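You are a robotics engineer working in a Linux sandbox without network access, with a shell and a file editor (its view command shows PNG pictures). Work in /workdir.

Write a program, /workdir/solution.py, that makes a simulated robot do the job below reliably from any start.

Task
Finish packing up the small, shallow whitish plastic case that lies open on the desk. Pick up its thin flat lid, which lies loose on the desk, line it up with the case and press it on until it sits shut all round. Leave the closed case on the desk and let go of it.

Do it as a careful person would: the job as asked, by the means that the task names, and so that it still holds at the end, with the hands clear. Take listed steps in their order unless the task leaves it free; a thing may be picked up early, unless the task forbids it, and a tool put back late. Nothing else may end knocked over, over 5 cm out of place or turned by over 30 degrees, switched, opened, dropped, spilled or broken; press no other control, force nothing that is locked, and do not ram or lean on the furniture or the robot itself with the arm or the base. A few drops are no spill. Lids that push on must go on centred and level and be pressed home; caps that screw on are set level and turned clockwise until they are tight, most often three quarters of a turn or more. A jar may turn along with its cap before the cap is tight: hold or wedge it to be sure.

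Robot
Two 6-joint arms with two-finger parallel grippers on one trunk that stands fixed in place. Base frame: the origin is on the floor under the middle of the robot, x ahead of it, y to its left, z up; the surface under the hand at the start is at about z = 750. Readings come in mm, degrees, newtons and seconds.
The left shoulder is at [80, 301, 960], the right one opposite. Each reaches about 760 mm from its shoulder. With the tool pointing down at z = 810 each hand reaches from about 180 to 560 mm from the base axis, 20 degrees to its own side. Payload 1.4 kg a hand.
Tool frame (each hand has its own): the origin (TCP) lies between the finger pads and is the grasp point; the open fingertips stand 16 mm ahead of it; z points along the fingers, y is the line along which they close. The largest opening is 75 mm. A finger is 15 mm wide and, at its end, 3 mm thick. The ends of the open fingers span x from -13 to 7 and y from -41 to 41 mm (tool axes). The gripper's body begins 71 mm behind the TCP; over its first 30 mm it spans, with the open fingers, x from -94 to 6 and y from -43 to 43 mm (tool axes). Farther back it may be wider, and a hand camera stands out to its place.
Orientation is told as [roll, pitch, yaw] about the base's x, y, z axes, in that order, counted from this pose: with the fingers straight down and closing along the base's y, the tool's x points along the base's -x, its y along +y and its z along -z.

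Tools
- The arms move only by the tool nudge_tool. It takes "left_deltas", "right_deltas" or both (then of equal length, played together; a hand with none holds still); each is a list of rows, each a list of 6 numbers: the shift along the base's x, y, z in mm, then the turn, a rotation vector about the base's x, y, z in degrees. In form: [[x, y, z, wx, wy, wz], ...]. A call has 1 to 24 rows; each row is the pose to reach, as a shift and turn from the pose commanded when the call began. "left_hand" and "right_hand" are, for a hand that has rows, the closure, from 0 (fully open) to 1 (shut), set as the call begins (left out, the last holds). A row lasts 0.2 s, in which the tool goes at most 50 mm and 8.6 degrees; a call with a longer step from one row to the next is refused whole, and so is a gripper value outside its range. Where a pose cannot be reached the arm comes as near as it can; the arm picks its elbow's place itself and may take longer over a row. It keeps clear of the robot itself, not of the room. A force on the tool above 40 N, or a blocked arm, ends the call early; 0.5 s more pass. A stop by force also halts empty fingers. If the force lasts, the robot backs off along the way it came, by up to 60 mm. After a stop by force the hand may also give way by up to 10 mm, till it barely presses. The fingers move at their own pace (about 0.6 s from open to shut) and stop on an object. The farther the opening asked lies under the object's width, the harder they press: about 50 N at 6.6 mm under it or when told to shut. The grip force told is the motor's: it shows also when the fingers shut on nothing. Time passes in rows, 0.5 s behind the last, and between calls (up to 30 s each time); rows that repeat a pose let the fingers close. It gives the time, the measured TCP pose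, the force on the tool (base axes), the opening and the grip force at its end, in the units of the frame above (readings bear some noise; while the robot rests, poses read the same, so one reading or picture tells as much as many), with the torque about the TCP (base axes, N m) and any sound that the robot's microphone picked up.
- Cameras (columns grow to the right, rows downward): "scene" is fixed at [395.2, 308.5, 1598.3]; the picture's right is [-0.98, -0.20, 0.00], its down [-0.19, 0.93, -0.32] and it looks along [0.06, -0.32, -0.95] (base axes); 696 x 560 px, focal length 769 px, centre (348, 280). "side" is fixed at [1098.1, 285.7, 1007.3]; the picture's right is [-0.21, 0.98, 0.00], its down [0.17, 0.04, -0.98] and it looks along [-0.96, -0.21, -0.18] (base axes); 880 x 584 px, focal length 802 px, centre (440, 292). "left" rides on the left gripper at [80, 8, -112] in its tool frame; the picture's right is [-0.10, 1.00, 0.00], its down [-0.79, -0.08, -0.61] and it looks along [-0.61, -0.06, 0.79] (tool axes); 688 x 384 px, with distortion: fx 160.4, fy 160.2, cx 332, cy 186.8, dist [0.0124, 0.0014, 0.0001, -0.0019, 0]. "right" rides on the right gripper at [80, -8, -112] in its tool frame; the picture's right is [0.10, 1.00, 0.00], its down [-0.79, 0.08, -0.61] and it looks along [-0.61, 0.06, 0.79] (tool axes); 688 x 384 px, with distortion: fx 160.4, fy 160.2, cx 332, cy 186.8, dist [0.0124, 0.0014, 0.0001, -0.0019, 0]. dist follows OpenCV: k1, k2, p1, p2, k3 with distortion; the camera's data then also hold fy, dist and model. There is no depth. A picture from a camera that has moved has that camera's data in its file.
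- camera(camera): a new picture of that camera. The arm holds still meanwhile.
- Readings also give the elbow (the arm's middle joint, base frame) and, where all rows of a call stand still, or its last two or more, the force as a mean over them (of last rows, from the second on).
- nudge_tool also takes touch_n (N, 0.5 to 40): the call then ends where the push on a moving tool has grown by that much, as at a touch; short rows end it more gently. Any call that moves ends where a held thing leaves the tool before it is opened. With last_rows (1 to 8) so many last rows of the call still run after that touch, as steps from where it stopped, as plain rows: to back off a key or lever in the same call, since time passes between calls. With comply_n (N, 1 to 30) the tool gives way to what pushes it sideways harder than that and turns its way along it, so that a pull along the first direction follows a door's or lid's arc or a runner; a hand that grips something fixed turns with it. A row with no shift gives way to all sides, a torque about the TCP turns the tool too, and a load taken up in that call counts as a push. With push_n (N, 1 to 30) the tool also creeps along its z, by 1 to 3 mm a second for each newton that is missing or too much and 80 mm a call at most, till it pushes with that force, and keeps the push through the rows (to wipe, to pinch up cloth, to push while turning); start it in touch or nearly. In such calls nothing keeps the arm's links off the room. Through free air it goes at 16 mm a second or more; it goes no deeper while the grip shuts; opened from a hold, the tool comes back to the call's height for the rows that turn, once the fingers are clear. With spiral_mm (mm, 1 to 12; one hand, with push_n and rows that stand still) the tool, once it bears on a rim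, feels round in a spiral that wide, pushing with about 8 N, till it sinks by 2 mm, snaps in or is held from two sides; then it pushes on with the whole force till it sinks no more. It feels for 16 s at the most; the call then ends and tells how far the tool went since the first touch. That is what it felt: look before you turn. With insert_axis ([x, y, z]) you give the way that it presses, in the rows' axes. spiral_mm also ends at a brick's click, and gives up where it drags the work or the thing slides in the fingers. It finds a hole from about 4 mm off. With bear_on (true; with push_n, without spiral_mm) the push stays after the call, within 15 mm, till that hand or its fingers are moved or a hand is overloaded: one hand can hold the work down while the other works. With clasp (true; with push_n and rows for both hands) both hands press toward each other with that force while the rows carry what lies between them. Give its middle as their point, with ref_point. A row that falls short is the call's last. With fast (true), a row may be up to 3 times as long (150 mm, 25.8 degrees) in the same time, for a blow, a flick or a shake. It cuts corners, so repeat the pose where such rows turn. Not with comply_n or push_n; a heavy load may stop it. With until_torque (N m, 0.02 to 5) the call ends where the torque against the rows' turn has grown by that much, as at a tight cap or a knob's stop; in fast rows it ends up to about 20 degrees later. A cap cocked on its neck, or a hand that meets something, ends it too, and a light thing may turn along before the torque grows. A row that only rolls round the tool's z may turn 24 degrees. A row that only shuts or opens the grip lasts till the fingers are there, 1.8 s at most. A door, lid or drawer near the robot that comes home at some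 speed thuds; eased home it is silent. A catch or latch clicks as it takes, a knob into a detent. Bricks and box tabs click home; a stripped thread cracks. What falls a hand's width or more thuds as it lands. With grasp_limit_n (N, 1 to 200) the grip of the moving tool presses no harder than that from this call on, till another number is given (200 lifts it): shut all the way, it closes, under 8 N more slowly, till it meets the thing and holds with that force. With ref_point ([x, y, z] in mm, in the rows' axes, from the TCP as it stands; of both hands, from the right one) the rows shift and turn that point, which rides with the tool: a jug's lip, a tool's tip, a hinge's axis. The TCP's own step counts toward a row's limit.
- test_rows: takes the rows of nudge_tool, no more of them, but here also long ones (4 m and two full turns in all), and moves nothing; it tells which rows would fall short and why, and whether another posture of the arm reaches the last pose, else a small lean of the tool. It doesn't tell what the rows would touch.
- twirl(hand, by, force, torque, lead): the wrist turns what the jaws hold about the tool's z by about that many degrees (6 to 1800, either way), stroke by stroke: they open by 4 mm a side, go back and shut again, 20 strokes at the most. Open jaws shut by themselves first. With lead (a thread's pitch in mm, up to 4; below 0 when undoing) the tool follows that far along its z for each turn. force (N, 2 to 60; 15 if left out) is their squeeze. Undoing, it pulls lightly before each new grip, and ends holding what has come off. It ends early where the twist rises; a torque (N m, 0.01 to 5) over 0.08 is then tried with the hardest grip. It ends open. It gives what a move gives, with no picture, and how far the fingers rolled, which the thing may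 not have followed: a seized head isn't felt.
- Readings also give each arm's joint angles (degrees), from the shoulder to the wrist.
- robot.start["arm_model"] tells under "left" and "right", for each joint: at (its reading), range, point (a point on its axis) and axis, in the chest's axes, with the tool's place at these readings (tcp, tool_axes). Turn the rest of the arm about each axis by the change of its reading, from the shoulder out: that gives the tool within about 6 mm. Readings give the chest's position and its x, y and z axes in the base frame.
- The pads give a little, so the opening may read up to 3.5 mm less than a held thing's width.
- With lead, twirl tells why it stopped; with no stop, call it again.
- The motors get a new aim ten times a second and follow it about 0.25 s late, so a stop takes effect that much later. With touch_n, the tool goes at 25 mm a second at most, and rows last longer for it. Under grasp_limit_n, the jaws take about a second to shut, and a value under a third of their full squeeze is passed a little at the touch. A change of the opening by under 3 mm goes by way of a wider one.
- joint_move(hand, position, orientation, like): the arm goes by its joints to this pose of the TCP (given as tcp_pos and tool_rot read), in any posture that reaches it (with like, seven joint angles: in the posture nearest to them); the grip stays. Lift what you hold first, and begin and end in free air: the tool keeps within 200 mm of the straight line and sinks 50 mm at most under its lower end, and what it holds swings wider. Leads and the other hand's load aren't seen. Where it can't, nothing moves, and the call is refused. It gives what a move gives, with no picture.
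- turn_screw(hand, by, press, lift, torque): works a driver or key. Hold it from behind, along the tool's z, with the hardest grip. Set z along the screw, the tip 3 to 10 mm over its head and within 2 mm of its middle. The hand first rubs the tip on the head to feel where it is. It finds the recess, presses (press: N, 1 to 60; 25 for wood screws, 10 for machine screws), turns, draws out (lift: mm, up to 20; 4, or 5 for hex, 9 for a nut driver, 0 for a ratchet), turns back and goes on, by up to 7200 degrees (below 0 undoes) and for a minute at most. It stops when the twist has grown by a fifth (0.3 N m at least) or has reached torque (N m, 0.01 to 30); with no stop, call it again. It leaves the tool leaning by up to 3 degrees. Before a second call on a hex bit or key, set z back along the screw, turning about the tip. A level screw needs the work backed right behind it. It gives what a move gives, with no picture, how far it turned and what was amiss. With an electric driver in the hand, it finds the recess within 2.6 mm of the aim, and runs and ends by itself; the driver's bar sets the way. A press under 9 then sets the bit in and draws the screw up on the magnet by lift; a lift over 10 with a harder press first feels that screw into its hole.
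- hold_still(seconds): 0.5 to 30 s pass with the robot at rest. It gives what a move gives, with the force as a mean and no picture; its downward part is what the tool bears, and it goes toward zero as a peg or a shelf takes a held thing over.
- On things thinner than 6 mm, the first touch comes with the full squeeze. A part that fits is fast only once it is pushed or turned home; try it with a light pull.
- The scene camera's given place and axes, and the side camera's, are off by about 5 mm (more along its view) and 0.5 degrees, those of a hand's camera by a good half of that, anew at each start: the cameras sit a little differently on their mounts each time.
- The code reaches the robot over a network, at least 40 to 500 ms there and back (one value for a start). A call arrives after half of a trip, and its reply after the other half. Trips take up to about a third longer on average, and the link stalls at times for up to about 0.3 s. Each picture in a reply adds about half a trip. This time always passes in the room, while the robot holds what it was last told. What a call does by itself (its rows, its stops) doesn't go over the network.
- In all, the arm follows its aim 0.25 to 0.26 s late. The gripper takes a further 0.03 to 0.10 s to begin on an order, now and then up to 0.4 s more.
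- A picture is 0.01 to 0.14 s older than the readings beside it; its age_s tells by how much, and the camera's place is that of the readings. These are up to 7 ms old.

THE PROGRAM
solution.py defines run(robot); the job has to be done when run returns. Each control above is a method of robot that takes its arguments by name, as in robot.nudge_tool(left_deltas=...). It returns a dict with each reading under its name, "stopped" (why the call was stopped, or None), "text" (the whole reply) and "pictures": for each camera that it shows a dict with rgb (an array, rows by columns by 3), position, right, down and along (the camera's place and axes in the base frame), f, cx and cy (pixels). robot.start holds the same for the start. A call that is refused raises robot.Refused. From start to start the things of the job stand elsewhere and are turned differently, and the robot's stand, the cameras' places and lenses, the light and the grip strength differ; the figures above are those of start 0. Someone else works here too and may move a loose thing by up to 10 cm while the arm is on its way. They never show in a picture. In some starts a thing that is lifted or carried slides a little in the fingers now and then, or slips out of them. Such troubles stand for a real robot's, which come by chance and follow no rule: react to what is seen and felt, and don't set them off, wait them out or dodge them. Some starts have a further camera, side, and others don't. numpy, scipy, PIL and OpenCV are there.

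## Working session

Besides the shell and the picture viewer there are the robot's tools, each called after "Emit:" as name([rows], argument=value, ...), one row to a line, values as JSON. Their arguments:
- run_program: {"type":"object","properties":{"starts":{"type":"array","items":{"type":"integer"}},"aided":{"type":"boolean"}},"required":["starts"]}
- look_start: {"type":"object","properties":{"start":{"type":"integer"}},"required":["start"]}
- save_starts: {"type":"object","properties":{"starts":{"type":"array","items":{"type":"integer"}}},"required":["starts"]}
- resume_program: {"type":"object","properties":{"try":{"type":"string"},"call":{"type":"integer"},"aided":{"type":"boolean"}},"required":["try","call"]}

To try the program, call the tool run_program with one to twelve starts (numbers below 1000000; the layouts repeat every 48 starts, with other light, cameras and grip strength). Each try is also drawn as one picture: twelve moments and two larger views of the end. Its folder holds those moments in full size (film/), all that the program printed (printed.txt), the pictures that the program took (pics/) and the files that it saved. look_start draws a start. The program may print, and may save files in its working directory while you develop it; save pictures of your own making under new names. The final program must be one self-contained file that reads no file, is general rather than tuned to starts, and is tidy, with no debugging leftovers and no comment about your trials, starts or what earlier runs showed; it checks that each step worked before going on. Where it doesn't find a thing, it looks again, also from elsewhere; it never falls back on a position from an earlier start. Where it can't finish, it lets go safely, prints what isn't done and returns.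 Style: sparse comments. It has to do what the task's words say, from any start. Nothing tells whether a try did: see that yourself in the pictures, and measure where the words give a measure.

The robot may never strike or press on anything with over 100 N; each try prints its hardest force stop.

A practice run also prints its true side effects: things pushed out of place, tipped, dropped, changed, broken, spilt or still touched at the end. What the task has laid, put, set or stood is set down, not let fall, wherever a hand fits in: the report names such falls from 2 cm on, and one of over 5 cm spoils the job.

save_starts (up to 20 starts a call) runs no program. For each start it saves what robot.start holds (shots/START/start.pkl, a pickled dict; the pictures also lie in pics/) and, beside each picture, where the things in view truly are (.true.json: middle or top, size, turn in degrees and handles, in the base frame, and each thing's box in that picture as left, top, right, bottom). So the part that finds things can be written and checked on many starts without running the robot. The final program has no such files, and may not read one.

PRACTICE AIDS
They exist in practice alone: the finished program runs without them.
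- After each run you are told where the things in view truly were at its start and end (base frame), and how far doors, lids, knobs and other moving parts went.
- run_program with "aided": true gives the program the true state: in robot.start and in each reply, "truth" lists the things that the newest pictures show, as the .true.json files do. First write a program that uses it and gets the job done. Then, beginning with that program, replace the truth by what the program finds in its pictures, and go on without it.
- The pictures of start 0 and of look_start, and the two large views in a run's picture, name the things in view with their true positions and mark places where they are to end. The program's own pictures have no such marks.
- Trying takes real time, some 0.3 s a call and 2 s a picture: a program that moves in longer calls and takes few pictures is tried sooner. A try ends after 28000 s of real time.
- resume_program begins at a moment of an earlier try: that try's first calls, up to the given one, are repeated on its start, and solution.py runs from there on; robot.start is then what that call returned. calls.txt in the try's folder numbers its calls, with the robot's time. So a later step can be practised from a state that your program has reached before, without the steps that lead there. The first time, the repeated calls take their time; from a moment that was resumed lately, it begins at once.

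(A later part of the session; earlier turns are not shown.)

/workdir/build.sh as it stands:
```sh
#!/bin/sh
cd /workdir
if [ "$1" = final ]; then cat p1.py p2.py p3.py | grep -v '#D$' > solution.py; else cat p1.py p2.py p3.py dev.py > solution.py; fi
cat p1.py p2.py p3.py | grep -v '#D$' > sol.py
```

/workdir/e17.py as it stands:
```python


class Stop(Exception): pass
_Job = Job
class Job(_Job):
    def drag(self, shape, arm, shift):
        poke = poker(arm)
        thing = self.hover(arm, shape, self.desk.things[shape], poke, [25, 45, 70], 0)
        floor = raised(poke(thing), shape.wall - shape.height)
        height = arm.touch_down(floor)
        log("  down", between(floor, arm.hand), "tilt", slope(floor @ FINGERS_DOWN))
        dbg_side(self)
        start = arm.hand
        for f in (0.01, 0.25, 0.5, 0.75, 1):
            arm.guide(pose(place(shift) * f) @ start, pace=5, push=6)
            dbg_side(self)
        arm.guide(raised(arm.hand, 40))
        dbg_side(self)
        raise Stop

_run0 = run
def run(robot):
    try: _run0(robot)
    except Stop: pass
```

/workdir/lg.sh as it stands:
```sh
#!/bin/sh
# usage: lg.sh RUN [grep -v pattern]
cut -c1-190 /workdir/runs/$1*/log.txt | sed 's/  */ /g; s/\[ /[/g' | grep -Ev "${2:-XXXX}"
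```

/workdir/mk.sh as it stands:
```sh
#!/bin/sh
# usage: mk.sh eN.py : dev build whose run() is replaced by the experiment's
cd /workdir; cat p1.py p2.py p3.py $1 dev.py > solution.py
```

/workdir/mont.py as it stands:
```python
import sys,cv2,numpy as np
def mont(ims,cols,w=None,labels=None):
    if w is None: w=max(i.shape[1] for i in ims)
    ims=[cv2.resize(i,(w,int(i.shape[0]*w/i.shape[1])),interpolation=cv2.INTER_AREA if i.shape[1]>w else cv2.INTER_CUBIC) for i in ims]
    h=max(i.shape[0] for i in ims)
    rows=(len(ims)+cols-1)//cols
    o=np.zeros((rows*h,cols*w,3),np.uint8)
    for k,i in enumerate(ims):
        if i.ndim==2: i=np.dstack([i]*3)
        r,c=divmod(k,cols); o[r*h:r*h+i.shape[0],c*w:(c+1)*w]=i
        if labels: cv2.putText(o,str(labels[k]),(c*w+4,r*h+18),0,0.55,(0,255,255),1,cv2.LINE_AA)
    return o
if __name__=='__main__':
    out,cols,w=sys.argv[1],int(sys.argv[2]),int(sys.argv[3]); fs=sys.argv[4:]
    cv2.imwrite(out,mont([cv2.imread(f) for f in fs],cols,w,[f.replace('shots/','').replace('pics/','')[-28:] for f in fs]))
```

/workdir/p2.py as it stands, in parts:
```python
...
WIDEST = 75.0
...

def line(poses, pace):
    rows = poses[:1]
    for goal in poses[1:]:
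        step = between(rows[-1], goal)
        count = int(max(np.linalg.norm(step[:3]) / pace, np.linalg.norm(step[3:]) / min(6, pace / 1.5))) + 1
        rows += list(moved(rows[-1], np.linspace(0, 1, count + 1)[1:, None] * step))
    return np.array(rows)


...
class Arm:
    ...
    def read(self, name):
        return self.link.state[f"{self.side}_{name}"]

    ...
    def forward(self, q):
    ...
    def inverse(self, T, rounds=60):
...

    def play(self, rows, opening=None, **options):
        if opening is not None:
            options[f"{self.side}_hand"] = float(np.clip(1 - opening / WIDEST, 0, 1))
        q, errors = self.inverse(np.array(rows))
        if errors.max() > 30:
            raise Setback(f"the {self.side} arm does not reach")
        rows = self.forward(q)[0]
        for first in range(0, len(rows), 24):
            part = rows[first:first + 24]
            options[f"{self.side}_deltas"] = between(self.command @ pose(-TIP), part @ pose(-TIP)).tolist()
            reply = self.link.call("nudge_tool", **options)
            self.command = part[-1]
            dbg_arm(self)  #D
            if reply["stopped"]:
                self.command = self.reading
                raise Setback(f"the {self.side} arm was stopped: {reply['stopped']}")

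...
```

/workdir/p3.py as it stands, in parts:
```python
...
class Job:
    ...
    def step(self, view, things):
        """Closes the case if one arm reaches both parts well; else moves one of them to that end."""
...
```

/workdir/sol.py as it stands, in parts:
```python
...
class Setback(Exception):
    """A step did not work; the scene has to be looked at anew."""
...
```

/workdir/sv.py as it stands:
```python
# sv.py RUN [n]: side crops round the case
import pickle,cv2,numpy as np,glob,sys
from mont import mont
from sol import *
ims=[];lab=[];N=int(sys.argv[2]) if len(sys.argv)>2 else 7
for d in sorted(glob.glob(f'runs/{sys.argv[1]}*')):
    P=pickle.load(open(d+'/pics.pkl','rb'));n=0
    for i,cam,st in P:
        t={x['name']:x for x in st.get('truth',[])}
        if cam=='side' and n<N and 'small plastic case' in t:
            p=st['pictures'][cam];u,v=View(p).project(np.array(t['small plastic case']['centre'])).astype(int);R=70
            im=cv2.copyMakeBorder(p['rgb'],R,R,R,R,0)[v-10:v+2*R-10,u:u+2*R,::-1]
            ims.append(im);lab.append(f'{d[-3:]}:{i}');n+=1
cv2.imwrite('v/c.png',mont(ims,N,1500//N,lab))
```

Emit:
run_program(starts=[7,29,34], aided=true)

```text
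start 7: the program ran to its end; ended at 302 s after 140 calls; force stops 0; side effects: none; picture: runs/031_start7/film.png
truly, at the start (base frame, mm): small plastic case middle [718.0, 52.0, 756.0], turned 66.0 degrees; plastic case lid middle [474.0, -49.0, 752.0], turned -135.0 degrees; pen middle [573.0, -219.0, 755.0], turned -65.0 degrees; stubby screwdriver middle [629.0, -148.0, 766.0], turned -25.0 degrees; computer mouse middle [651.0, -396.0, 769.0], turned -129.0 degrees; right control key middle [709.0, -276.0, 775.0], slid to -0.0 (shut 0.0, open 4.0); menu key middle [723.0, -258.0, 775.0], slid to -0.0 (shut 0.0, open 4.0); function key middle [738.0, -239.0, 775.0], slid to -0.0 (shut 0.0, open 4.0); right shift key middle [732.0, -277.0, 776.0], slid to -0.0 (shut 0.0, open 4.0); cereal bowl middle [530.0, -544.0, 784.0], turned -135.0 degrees; right alt key middle [752.0, -220.0, 775.0], slid to -0.0 (shut 0.0, open 4.0); enter key middle [744.0, -292.0, 776.0], slid to -0.0 (shut 0.0, open 4.0)
truly, at the end (base frame, mm): small plastic case middle [491.0, 47.0, 756.0], turned 37.0 degrees; kitchen scale tare button middle [183.0, -572.0, 769.0], slid to -0.0 (shut 0.0, open 2.0); kitchen scale middle [283.0, -594.0, 759.0], turned -135.0 degrees; cereal bowl middle [530.0, -544.0, 784.0], turned -135.0 degrees; drive dock middle [481.0, -693.0, 776.0], turned -135.0 degrees; computer mouse middle [651.0, -396.0, 769.0], turned -129.0 degrees; pen middle [573.0, -219.0, 755.0], turned -65.0 degrees
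truly, parts that move: right control key slides from 0 (shut) to 4 (open) mm: -0 at the start, -0 to -0 on the way, -0 at the end; menu key slides from 0 (shut) to 4 (open) mm: -0 at the start, -0 to -0 on the way, -0 at the end; function key slides from 0 (shut) to 4 (open) mm: -0 at the start, -0 to -0 on the way, -0 at the end; right shift key slides from 0 (shut) to 4 (open) mm: -0 at the start, -0 to -0 on the way, -0 at the end; right alt key slides from 0 (shut) to 4 (open) mm: -0 at the start, -0 to -0 on the way, -0 at the end; enter key slides from 0 (shut) to 4 (open) mm: -0 at the start, -0 to -0 on the way, -0 at the end; kitchen scale tare button slides from 0 (shut) to 2 (open) mm: -0 at the start, -0 to -0 on the way, -0 at the end; dock power button slides from 0 (shut) to 2 (open) mm: -0 at the start, -0 to -0 on the way, -0 at the end
Setback: nudge_tool was refused: row 1 steps farther than a row can; nothing moved.
Setback: nudge_tool was refused: row 1 steps farther than a row can; nothing moved.
Setback: nudge_tool was refused: row 1 steps farther than a row can; nothing moved.
Setback: nudge_tool was refused: row 1 steps farther than a row can; nothing moved.
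Setback: nudge_tool was refused: row 1 steps farther than a row can; nothing moved.
Setback: nudge_tool was refused: row 1 steps farther than a row can; nothing moved.
The case is shut.

start 29: the program ran to its end; ended at 268 s after 151 calls; force stops 0; side effects: none; picture: runs/031_start29/film.png
truly, at the start (base frame, mm): small plastic case middle [735.0, 58.0, 756.0], turned -106.0 degrees; plastic case lid middle [509.0, -14.0, 752.0], turned -135.0 degrees; pen middle [608.0, -184.0, 755.0], turned -65.0 degrees; stubby screwdriver middle [665.0, -113.0, 766.0], turned -25.0 degrees; computer mouse middle [686.0, -361.0, 769.0], turned -129.0 degrees; right control key middle [744.0, -241.0, 775.0], slid to -0.0 (shut 0.0, open 4.0); menu key middle [759.0, -222.0, 775.0], slid to -0.0 (shut 0.0, open 4.0); cereal bowl middle [566.0, -509.0, 784.0], turned -135.0 degrees; kitchen scale tare button middle [218.0, -537.0, 769.0], slid to -0.0 (shut 0.0, open 2.0); kitchen scale middle [318.0, -559.0, 759.0], turned -135.0 degrees; function key middle [773.0, -203.0, 775.0], slid to -0.0 (shut 0.0, open 4.0); right shift key middle [768.0, -241.0, 776.0], slid to -0.0 (shut 0.0, open 4.0)
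truly, at the end (base frame, mm): small plastic case middle [531.0, 71.0, 756.0], turned -117.0 degrees; kitchen scale tare button middle [218.0, -537.0, 769.0], slid to -0.0 (shut 0.0, open 2.0); kitchen scale middle [318.0, -559.0, 759.0], turned -135.0 degrees; cereal bowl middle [566.0, -509.0, 784.0], turned -135.0 degrees; drive dock middle [516.0, -658.0, 776.0], turned -135.0 degrees
truly, parts that move: right control key slides from 0 (shut) to 4 (open) mm: -0 at the start, -0 to -0 on the way, -0 at the end; menu key slides from 0 (shut) to 4 (open) mm: -0 at the start, -0 to -0 on the way, -0 at the end; kitchen scale tare button slides from 0 (shut) to 2 (open) mm: -0 at the start, -0 to -0 on the way, -0 at the end; function key slides from 0 (shut) to 4 (open) mm: -0 at the start, -0 to -0 on the way, -0 at the end; right shift key slides from 0 (shut) to 4 (open) mm: -0 at the start, -0 to -0 on the way, -0 at the end; dock copy button slides from 0 (shut) to 2 (open) mm: -0 at the start, -0 to -0 on the way, -0 at the end; dock power button slides from 0 (shut) to 2 (open) mm: -0 at the start, -0 to -0 on the way, -0 at the end; system key slides from 0 (shut) to 4 (open) mm: -0 at the start, -0 to -0 on the way, -0 at the end
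Setback: nudge_tool was refused: row 1 steps farther than a row can; nothing moved.
Setback: nudge_tool was refused: row 1 steps farther than a row can; nothing moved.
Setback: nudge_tool was refused: row 1 steps farther than a row can; nothing moved.
Setback: nudge_tool was refused: row 1 steps farther than a row can; nothing moved.
The case is shut.

start 34: the program ran to its end; ended at 254 s after 148 calls; force stops 0; side effects: none; picture: runs/031_start34/film.png
truly, at the start (base frame, mm): small plastic case middle [714.0, 37.0, 756.0], turned -141.0 degrees; plastic case lid middle [509.0, -14.0, 752.0], turned -135.0 degrees; pen middle [608.0, -184.0, 755.0], turned -65.0 degrees
truly, at the end (base frame, mm): small plastic case middle [501.0, -107.0, 756.0], turned -156.0 degrees; kitchen scale tare button middle [219.0, -537.0, 769.0], slid to -0.0 (shut 0.0, open 2.0); kitchen scale middle [318.0, -559.0, 759.0], turned -135.0 degrees; cereal bowl middle [566.0, -509.0, 784.0], turned -135.0 degrees; drive dock middle [516.0, -658.0, 776.0], turned -135.0 degrees
truly, parts that move: kitchen scale tare button slides from 0 (shut) to 2 (open) mm: -0 at the start, -0 to -0 on the way, -0 at the end; dock copy button slides from 0 (shut) to 2 (open) mm: -0 at the start, -0 to -0 on the way, -0 at the end; dock power button slides from 0 (shut) to 2 (open) mm: -0 at the start, -0 to -0 on the way, -0 at the end; left alt key slides from 0 (shut) to 4 (open) mm: -0 at the start, -0 to -0 on the way, -0 at the end; system key slides from 0 (shut) to 4 (open) mm: -0 at the start, -0 to -0 on the way, -0 at the end; space key slides from 0 (shut) to 4 (open) mm: -0 at the start, -0 to -0 on the way, -0 at the end; left control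 key slides from 0 (shut) to 4 (open) mm: -0 at the start, -0 to -0 on the way, -0 at the end; x key slides from 0 (shut) to 4 (open) mm: -0 at the start, -0 to -0 on the way, -0 at the end
Setback: nudge_tool was refused: row 1 steps farther than a row can; nothing moved.
Setback: nudge_tool was refused: row 1 steps farther than a row can; nothing moved.
Setback: nudge_tool was refused: row 1 steps farther than a row can; nothing moved.
The case is shut.
```

```bash
cd /workdir && for s in 7 29 34; do echo == $s; ./lg.sh 031_start$s | awk '/ down /{if(!n)print p; n=1} n&&/SETBACK/{print; exit} n&&/down|TRUTH|lag/{print} {p=$0}' | sed 's/, (\[[0-9.]*, [-0-9.]*, 752.0\], -135.0, 0)//' | cut -c1-110; done; python3 sv.py 031 6
```

```text
== 7
 l t26.7 [722.6 43.9 753.6] lag [4.1 0.9 12.5 -0.2 -1. 0.1] Fz -1.5 op 0.0
 down [2.7 -2.4 1.6 -0.5 -0.8 -0.2] tilt 56.00000000000002
 TRUTH [([720.0, 52.0, 756.0], 66.0, 0)]
SETBACK nudge_tool was refused: row 1 steps farther than a row can; nothing moved
== 29
 l t25.7 [745. 55.9 756. ] lag [3.8 -2.5 15.1 -0.4 -1.2 -0.1] Fz 4.0 op 0.0
 down [3.7 -0.8 4. -0.5 -1.1 -0.1] tilt 59.999999999999986
 TRUTH [([736.0, 57.0, 756.0], -106.0, 0)]
SETBACK nudge_tool was refused: row 1 steps farther than a row can; nothing moved
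== 34
 l t25.7 [728.1 34.1 756.7] lag [5. 0.3 16.2 -0.4 -0.9 0.2] Fz 2.9 op 0.0
 down [3.7 -1.3 4.7 -0.1 -1. -0. ] tilt 59.999999999999986
 TRUTH [([716.0, 36.0, 756.0], -141.0, 0)]
SETBACK nudge_tool was refused: row 1 steps farther than a row can; nothing moved
```

View /workdir/v/c.png

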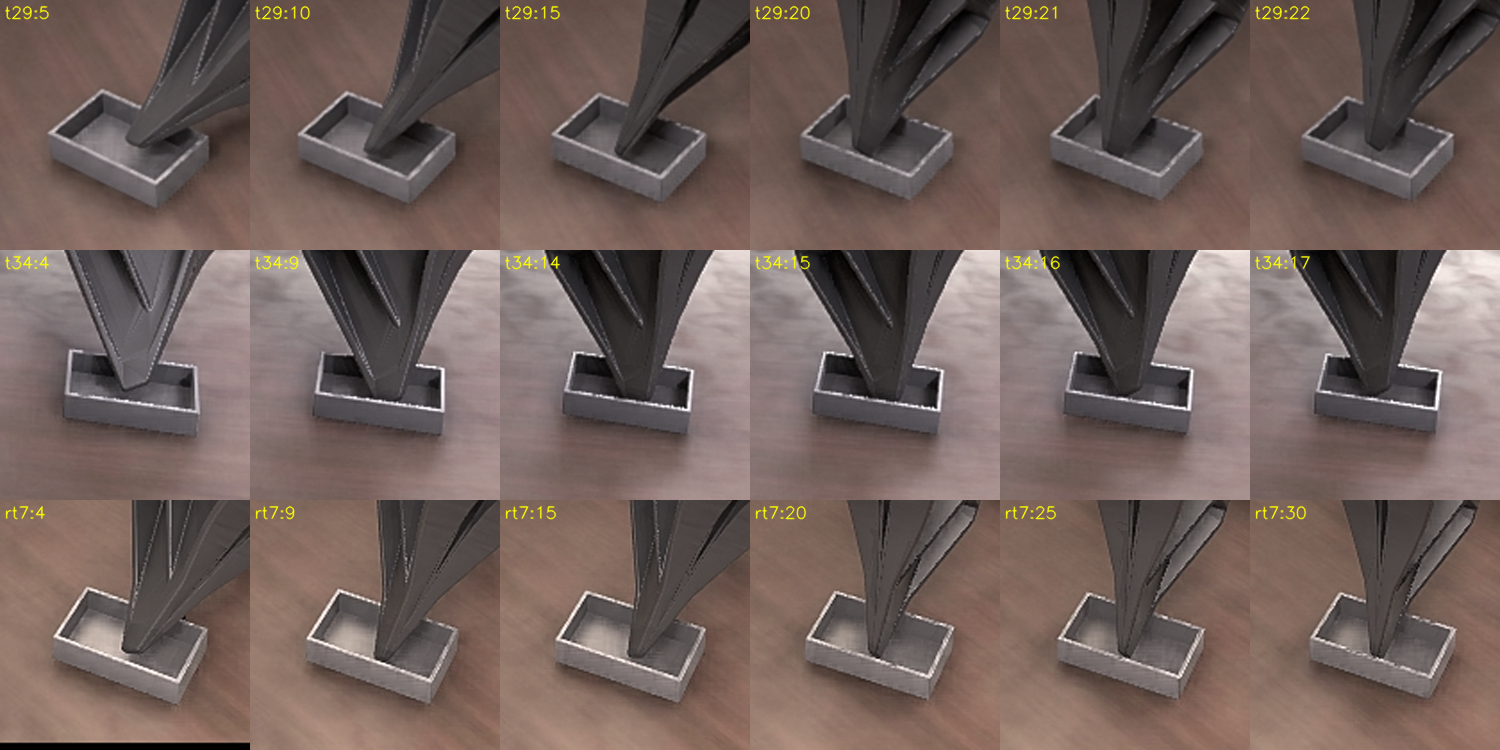

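```bash
cd /workdir && python3 - <<'EOF'
s=open('p2.py').read()
old=s[s.index("    def play(self"):s.index("        for first in range(0, len(rows), 24):")]
new='''    def play(self, rows, opening=None, **options):
        if opening is not None:
            options[f"{self.side}_hand"] = float(np.clip(1 - opening / WIDEST, 0, 1))
        q, errors = self.inverse(np.array(rows))
        if errors.max() > 30 or np.abs(np.diff(q, axis=0, prepend=self.inverse(self.command)[0][None])).max() > 45:
            raise Setback(f"the {self.side} arm does not reach")
        rows = line([self.command, *self.forward(q)[0]], 44, 7.5)[1:]
'''
s=s.replace(old,new)
s=s.replace('''def line(poses, pace):
    rows = poses[:1]''','''def line(poses, pace, turning=None):
    """The poses, with more between them so that no step is longer than pace or turns by more than turning."""
    turning = turning or min(6, pace / 1.5)
    rows = poses[:1]''')
s=s.replace("np.linalg.norm(step[3:]) / min(6, pace / 1.5))) + 1","np.linalg.norm(step[3:]) / turning)) + 1")
open('p2.py','w').write(s)
EOF
sed -i 's/push=6/push=3/' e17.py; ./mk.sh e17.py; ./build.sh dev >/dev/null; ./mk.sh e17.py
```

```text
(no output)
```

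Emit:
run_program(starts=[7,29,34], aided=true)

```text
start 7: the program ran to its end; ended at 45 s after 24 calls; force stops 0; side effects: none; picture: runs/032_start7/film.png
truly, at the start (base frame, mm): small plastic case middle [718.0, 52.0, 756.0], turned 66.0 degrees; plastic case lid middle [474.0, -49.0, 752.0], turned -135.0 degrees; pen middle [573.0, -219.0, 755.0], turned -65.0 degrees; stubby screwdriver middle [629.0, -148.0, 766.0], turned -25.0 degrees; computer mouse middle [651.0, -396.0, 769.0], turned -129.0 degrees; right control key middle [709.0, -276.0, 775.0], slid to -0.0 (shut 0.0, open 4.0); menu key middle [723.0, -258.0, 775.0], slid to -0.0 (shut 0.0, open 4.0); function key middle [738.0, -239.0, 775.0], slid to -0.0 (shut 0.0, open 4.0); right shift key middle [732.0, -277.0, 776.0], slid to -0.0 (shut 0.0, open 4.0); cereal bowl middle [530.0, -544.0, 784.0], turned -135.0 degrees; right alt key middle [752.0, -220.0, 775.0], slid to -0.0 (shut 0.0, open 4.0); enter key middle [744.0, -292.0, 776.0], slid to -0.0 (shut 0.0, open 4.0)
truly, at the end (base frame, mm): small plastic case middle [651.0, 75.0, 756.0], turned 70.0 degrees; plastic case lid middle [474.0, -49.0, 752.0], turned -135.0 degrees; stubby screwdriver middle [629.0, -148.0, 766.0], turned -25.0 degrees; kitchen scale tare button middle [183.0, -572.0, 769.0], slid to -0.0 (shut 0.0, open 2.0); kitchen scale middle [283.0, -594.0, 759.0], turned -135.0 degrees; system key middle [855.0, -89.0, 775.0], slid to -0.0 (shut 0.0, open 4.0); left control key middle [869.0, -70.0, 775.0], slid to -0.0 (shut 0.0, open 4.0); left alt key middle [840.0, -108.0, 775.0], slid to -0.0 (shut 0.0, open 4.0); red wire middle [902.0, -36.0, 762.0]; jack plug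 middle [921.0, 128.0, 755.0], turned -136.0 degrees; space key middle [796.0, -164.0, 775.0], slid to -0.0 (shut 0.0, open 4.0); left shift key middle [879.0, -90.0, 776.0], slid to -0.0 (shut 0.0, open 4.0); z key middle [860.0, -114.0, 775.0], slid to -0.0 (shut 0.0, open 4.0); x key middle [848.0, -129.0, 775.0], slid to -0.0 (shut 0.0, open 4.0); c key middle [836.0, -144.0, 775.0], slid to -0.0 (shut 0.0, open 4.0); v key middle [824.0, -159.0, 775.0], slid to -0.0 (shut 0.0, open 4.0)
truly, parts that move: right control key slides from 0 (shut) to 4 (open) mm: -0 at the start, -0 to -0 on the way, -0 at the end; menu key slides from 0 (shut) to 4 (open) mm: -0 at the start, -0 to -0 on the way, -0 at the end; function key slides from 0 (shut) to 4 (open) mm: -0 at the start, -0 to -0 on the way, -0 at the end; right shift key slides from 0 (shut) to 4 (open) mm: -0 at the start, -0 to -0 on the way, -0 at the end; right alt key slides from 0 (shut) to 4 (open) mm: -0 at the start, -0 to -0 on the way, -0 at the end; enter key slides from 0 (shut) to 4 (open) mm: -0 at the start, -0 to -0 on the way, -0 at the end; kitchen scale tare button slides from 0 (shut) to 2 (open) mm: -0 at the start, -0 to -0 on the way, -0 at the end; dock power button slides from 0 (shut) to 2 (open) mm: -0 at the start, -0 to -0 on the way, -0 at the end

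start 29: the program ran to its end; ended at 39 s after 26 calls; force stops 0; side effects: card box tipped; card box was pushed out of place; picture: runs/032_start29/film.png
truly, at the start (base frame, mm): small plastic case middle [735.0, 58.0, 756.0], turned -106.0 degrees; plastic case lid middle [509.0, -14.0, 752.0], turned -135.0 degrees; pen middle [608.0, -184.0, 755.0], turned -65.0 degrees; stubby screwdriver middle [665.0, -113.0, 766.0], turned -25.0 degrees; computer mouse middle [686.0, -361.0, 769.0], turned -129.0 degrees; right control key middle [744.0, -241.0, 775.0], slid to -0.0 (shut 0.0, open 4.0); menu key middle [759.0, -222.0, 775.0], slid to -0.0 (shut 0.0, open 4.0); cereal bowl middle [566.0, -509.0, 784.0], turned -135.0 degrees; kitchen scale tare button middle [218.0, -537.0, 769.0], slid to -0.0 (shut 0.0, open 2.0); kitchen scale middle [318.0, -559.0, 759.0], turned -135.0 degrees; function key middle [773.0, -203.0, 775.0], slid to -0.0 (shut 0.0, open 4.0); right shift key middle [768.0, -241.0, 776.0], slid to -0.0 (shut 0.0, open 4.0)
truly, at the end (base frame, mm): small plastic case middle [684.0, 74.0, 767.0], turned -107.0 degrees; plastic case lid middle [509.0, -14.0, 752.0], turned -135.0 degrees; stubby screwdriver middle [665.0, -113.0, 766.0], turned -25.0 degrees; kitchen scale tare button middle [218.0, -537.0, 769.0], slid to -0.0 (shut 0.0, open 2.0); kitchen scale middle [318.0, -559.0, 759.0], turned -135.0 degrees; left alt key middle [876.0, -72.0, 775.0], slid to -0.0 (shut 0.0, open 4.0); system key middle [890.0, -54.0, 775.0], slid to -0.0 (shut 0.0, open 4.0); pen middle [608.0, -184.0, 755.0], turned -65.0 degrees; left control key middle [905.0, -35.0, 775.0], slid to -0.0 (shut 0.0, open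 4.0); space key middle [832.0, -129.0, 775.0], slid to -0.0 (shut 0.0, open 4.0); x key middle [883.0, -94.0, 775.0], slid to -0.0 (shut 0.0, open 4.0); z key middle [895.0, -79.0, 775.0], slid to -0.0 (shut 0.0, open 4.0); c key middle [872.0, -108.0, 775.0], slid to -0.0 (shut 0.0, open 4.0); left shift key middle [914.0, -54.0, 776.0], slid to -0.0 (shut 0.0, open 4.0); v key middle [860.0, -123.0, 775.0], slid to -0.0 (shut 0.0, open 4.0); red wire middle [937.0, -1.0, 762.0]
truly, parts that move: right control key slides from 0 (shut) to 4 (open) mm: -0 at the start, -0 to -0 on the way, -0 at the end; menu key slides from 0 (shut) to 4 (open) mm: -0 at the start, -0 to -0 on the way, -0 at the end; kitchen scale tare button slides from 0 (shut) to 2 (open) mm: -0 at the start, -0 to -0 on the way, -0 at the end; function key slides from 0 (shut) to 4 (open) mm: -0 at the start, -0 to -0 on the way, -0 at the end; right shift key slides from 0 (shut) to 4 (open) mm: -0 at the start, -0 to -0 on the way, -0 at the end; dock copy button slides from 0 (shut) to 2 (open) mm: -0 at the start, -0 to -0 on the way, -0 at the end; dock power button slides from 0 (shut) to 2 (open) mm: -0 at the start, -0 to -0 on the way, -0 at the end; system key slides from 0 (shut) to 4 (open) mm: -0 at the start, -0 to -0 on the way, -0 at the end

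start 34: the program ran to its end; ended at 41 s after 24 calls; force stops 0; side effects: none; picture: runs/032_start34/film.png
truly, at the start (base frame, mm): small plastic case middle [714.0, 37.0, 756.0], turned -141.0 degrees; plastic case lid middle [509.0, -14.0, 752.0], turned -135.0 degrees; pen middle [608.0, -184.0, 755.0], turned -65.0 degrees
truly, at the end (base frame, mm): small plastic case middle [666.0, 54.0, 756.0], turned -142.0 degrees; plastic case lid middle [509.0, -14.0, 752.0], turned -135.0 degrees; stubby screwdriver middle [665.0, -113.0, 766.0], turned -25.0 degrees; kitchen scale tare button middle [219.0, -537.0, 769.0], slid to -0.0 (shut 0.0, open 2.0); kitchen scale middle [318.0, -559.0, 759.0], turned -135.0 degrees; pen middle [608.0, -184.0, 755.0], turned -65.0 degrees; left alt key middle [876.0, -72.0, 775.0], slid to -0.0 (shut 0.0, open 4.0); space key middle [832.0, -128.0, 775.0], slid to -0.0 (shut 0.0, open 4.0); system key middle [890.0, -54.0, 775.0], slid to -0.0 (shut 0.0, open 4.0); left control key middle [905.0, -35.0, 775.0], slid to -0.0 (shut 0.0, open 4.0); c key middle [872.0, -108.0, 775.0], slid to -0.0 (shut 0.0, open 4.0); v key middle [860.0, -123.0, 775.0], slid to -0.0 (shut 0.0, open 4.0); x key middle [883.0, -93.0, 775.0], slid to -0.0 (shut 0.0, open 4.0); b key middle [848.0, -138.0, 775.0], slid to -0.0 (shut 0.0, open 4.0); right alt key middle [788.0, -185.0, 775.0], slid to -0.0 (shut 0.0, open 4.0); z key middle [895.0, -78.0, 775.0], slid to -0.0 (shut 0.0, open 4.0)
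truly, parts that move: kitchen scale tare button slides from 0 (shut) to 2 (open) mm: -0 at the start, -0 to -0 on the way, -0 at the end; dock copy button slides from 0 (shut) to 2 (open) mm: -0 at the start, -0 to -0 on the way, -0 at the end; dock power button slides from 0 (shut) to 2 (open) mm: -0 at the start, -0 to -0 on the way, -0 at the end; left alt key slides from 0 (shut) to 4 (open) mm: -0 at the start, -0 to -0 on the way, -0 at the end; system key slides from 0 (shut) to 4 (open) mm: -0 at the start, -0 to -0 on the way, -0 at the end; space key slides from 0 (shut) to 4 (open) mm: -0 at the start, -0 to -0 on the way, -0 at the end; left control key slides from 0 (shut) to 4 (open) mm: -0 at the start, -0 to -0 on the way, -0 at the end; x key slides from 0 (shut) to 4 (open) mm: -0 at the start, -0 to -0 on the way, -0 at the end
```

```bash
cd /workdir && for s in 7 29 34; do echo == $s; ./lg.sh 032_start$s | awk '/ down /{if(!n)print p; n=1} n&&/SETBACK/{print; exit} n&&/down|TRUTH|lag/{print} {p=$0}' | sed 's/, (\[[0-9.]*, [-0-9.]*, 752.0\], -135.0, 0)//' | cut -c1-110; done; python3 sv.py 032 7
```

```text
== 7
 l t28.0 [722.3 45.7 753.3] lag [2.7 1. 12.3 -0.2 -0.7 -0. ] Fz 3.2 op 0.0
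 down [2.3 -0.7 1.3 -0.3 -0.6 0.2] tilt 56.000000000000014
 TRUTH [([719.0, 52.0, 756.0], 66.0, 0)]
 l t30.1 [720.4 46.2 752.7] lag [16.1 -5.2 29.5 -2.2 -4.8 -0. ] Fz 3.1 op 0.0
 TRUTH [([718.0, 52.0, 757.0], 67.0, 3)]
 l t32.8 [706.3 53. 753.3] lag [17.8 -7.8 28.1 -2.2 -5.2 0.1] Fz 0.1 op 0.0
 TRUTH [([704.0, 57.0, 758.0], 67.0, 4)]
 l t35.7 [689.8 58.4 753. ] lag [19.5 -7.3 26.4 -2. -5. 0.1] Fz 0.1 op 0.0
 TRUTH [([688.0, 62.0, 758.0], 68.0, 5)]
 l t38.6 [670. 65.5 752.9] lag [17.2 -7.8 25.5 -1.9 -4.9 0.2] Fz 0.4 op 0.0
 TRUTH [([668.0, 69.0, 758.0], 69.0, 5)]
 l t41.3 [652.5 72.1 752.6] lag [17.2 -7.1 23.9 -1.7 -4.9 0.1] Fz -0.3 op 0.0
 TRUTH [([651.0, 75.0, 758.0], 70.0, 6)]
 l t44.4 [651. 72.7 786.9] lag [-1.5 -1.2 -10.4 0.1 0.7 0.1] Fz -2.5 op 0.0
 TRUTH [([651.0, 75.0, 756.0], 70.0, 0)]
== 29
 l t26.8 [746.1 55.6 756.4] lag [4.2 -2.6 15.3 -0.2 -1.5 -0.4] Fz 4.1 op 0.0
 down [4.2 -1. 4.4 -0.6 -1.3 -0.3] tilt 59.99999999999999
 TRUTH [([738.0, 57.0, 756.0], -106.0, 0)]
 l t28.2 [745.9 55.9 756.4] lag [15.5 -7.6 30.8 -2. -5.1 -0.3] Fz 0.8 op 0.0
 TRUTH [([738.0, 57.0, 756.0], -106.0, 0)]
 l t30.3 [729.2 61. 756.1] lag [16.7 -8.4 29.4 -2.1 -5.2 0.1] Fz -0.4 op 0.0
 TRUTH [([723.0, 62.0, 762.0], -106.0, 23)]
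 l t32.4 [709.8 67.8 755.5] lag [15. -7.4 27.2 -1.7 -4.9 -0.1] Fz -1.4 op 0.0
 TRUTH [([706.0, 67.0, 766.0], -105.0, 42)]
 l t34.5 [691.1 73.7 750.9] lag [14.3 -7.7 21.8 -1.9 -4. 0.1] Fz -1.0 op 0.0
 TRUTH [([686.0, 74.0, 767.0], -107.0, 90)]
 l t36.6 [671.8 80.8 748.9] lag [12.8 -6.6 18.7 -1.7 -3.6 0.1] Fz -0.4 op 0.0
 TRUTH [([684.0, 74.0, 767.0], -107.0, 90)]
 l t39.1 [672.4 82.7 785.3] lag [0.3 -0.7 -7.9 -0.2 0.3 0. ] Fz -2.5 op 0.0
 TRUTH [([684.0, 74.0, 767.0], -107.0, 90)]
== 34
 l t27.5 [729.3 35.3 756.5] lag [4.4 -1.9 15.7 -0.2 -1.3 -0.3] Fz 2.9 op 0.0
 down [3.8 -2.8 4.5 -0.3 -1.2 -0. ] tilt 59.999999999999986
 TRUTH [([717.0, 36.0, 756.0], -141.0, 0)]
 l t29.0 [728.8 37. 756.6] lag [15.9 -6.3 29.6 -2.1 -4.8 -0.3] Fz 1.7 op 0.0
 TRUTH [([717.0, 36.0, 756.0], -141.0, 0)]
 l t31.3 [715.1 43.1 757.1] lag [19.7 -7.1 29. -2.1 -5.4 0.5] Fz -0.2 op 0.0
 TRUTH [([706.0, 41.0, 761.0], -141.0, 15)]
 l t33.6 [697.3 49.9 757.1] lag [19.1 -7.3 27.4 -2. -5.5 0.2] Fz 0.7 op 0.0
 TRUTH [([690.0, 46.0, 762.0], -142.0, 20)]
 l t36.0 [678.7 57.4 757.3] lag [18.2 -6.9 26.9 -2.2 -5.2 0.4] Fz 0.0 op 0.0
 TRUTH [([674.0, 52.0, 763.0], -143.0, 27)]
 l t38.3 [659.2 67. 752.2] lag [16. -3.9 20.5 -1.6 -4.5 0.6] Fz 0.9 op 0.0
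 TRUTH [([654.0, 69.0, 767.0], -143.0, 90)]
 l t40.8 [658.3 65.7 789.5] lag [0.2 -1. -7.1 -0.2 0.1 0.2] Fz -4.3 op 0.0
 TRUTH [([666.0, 54.0, 756.0], -142.0, 0)]
```

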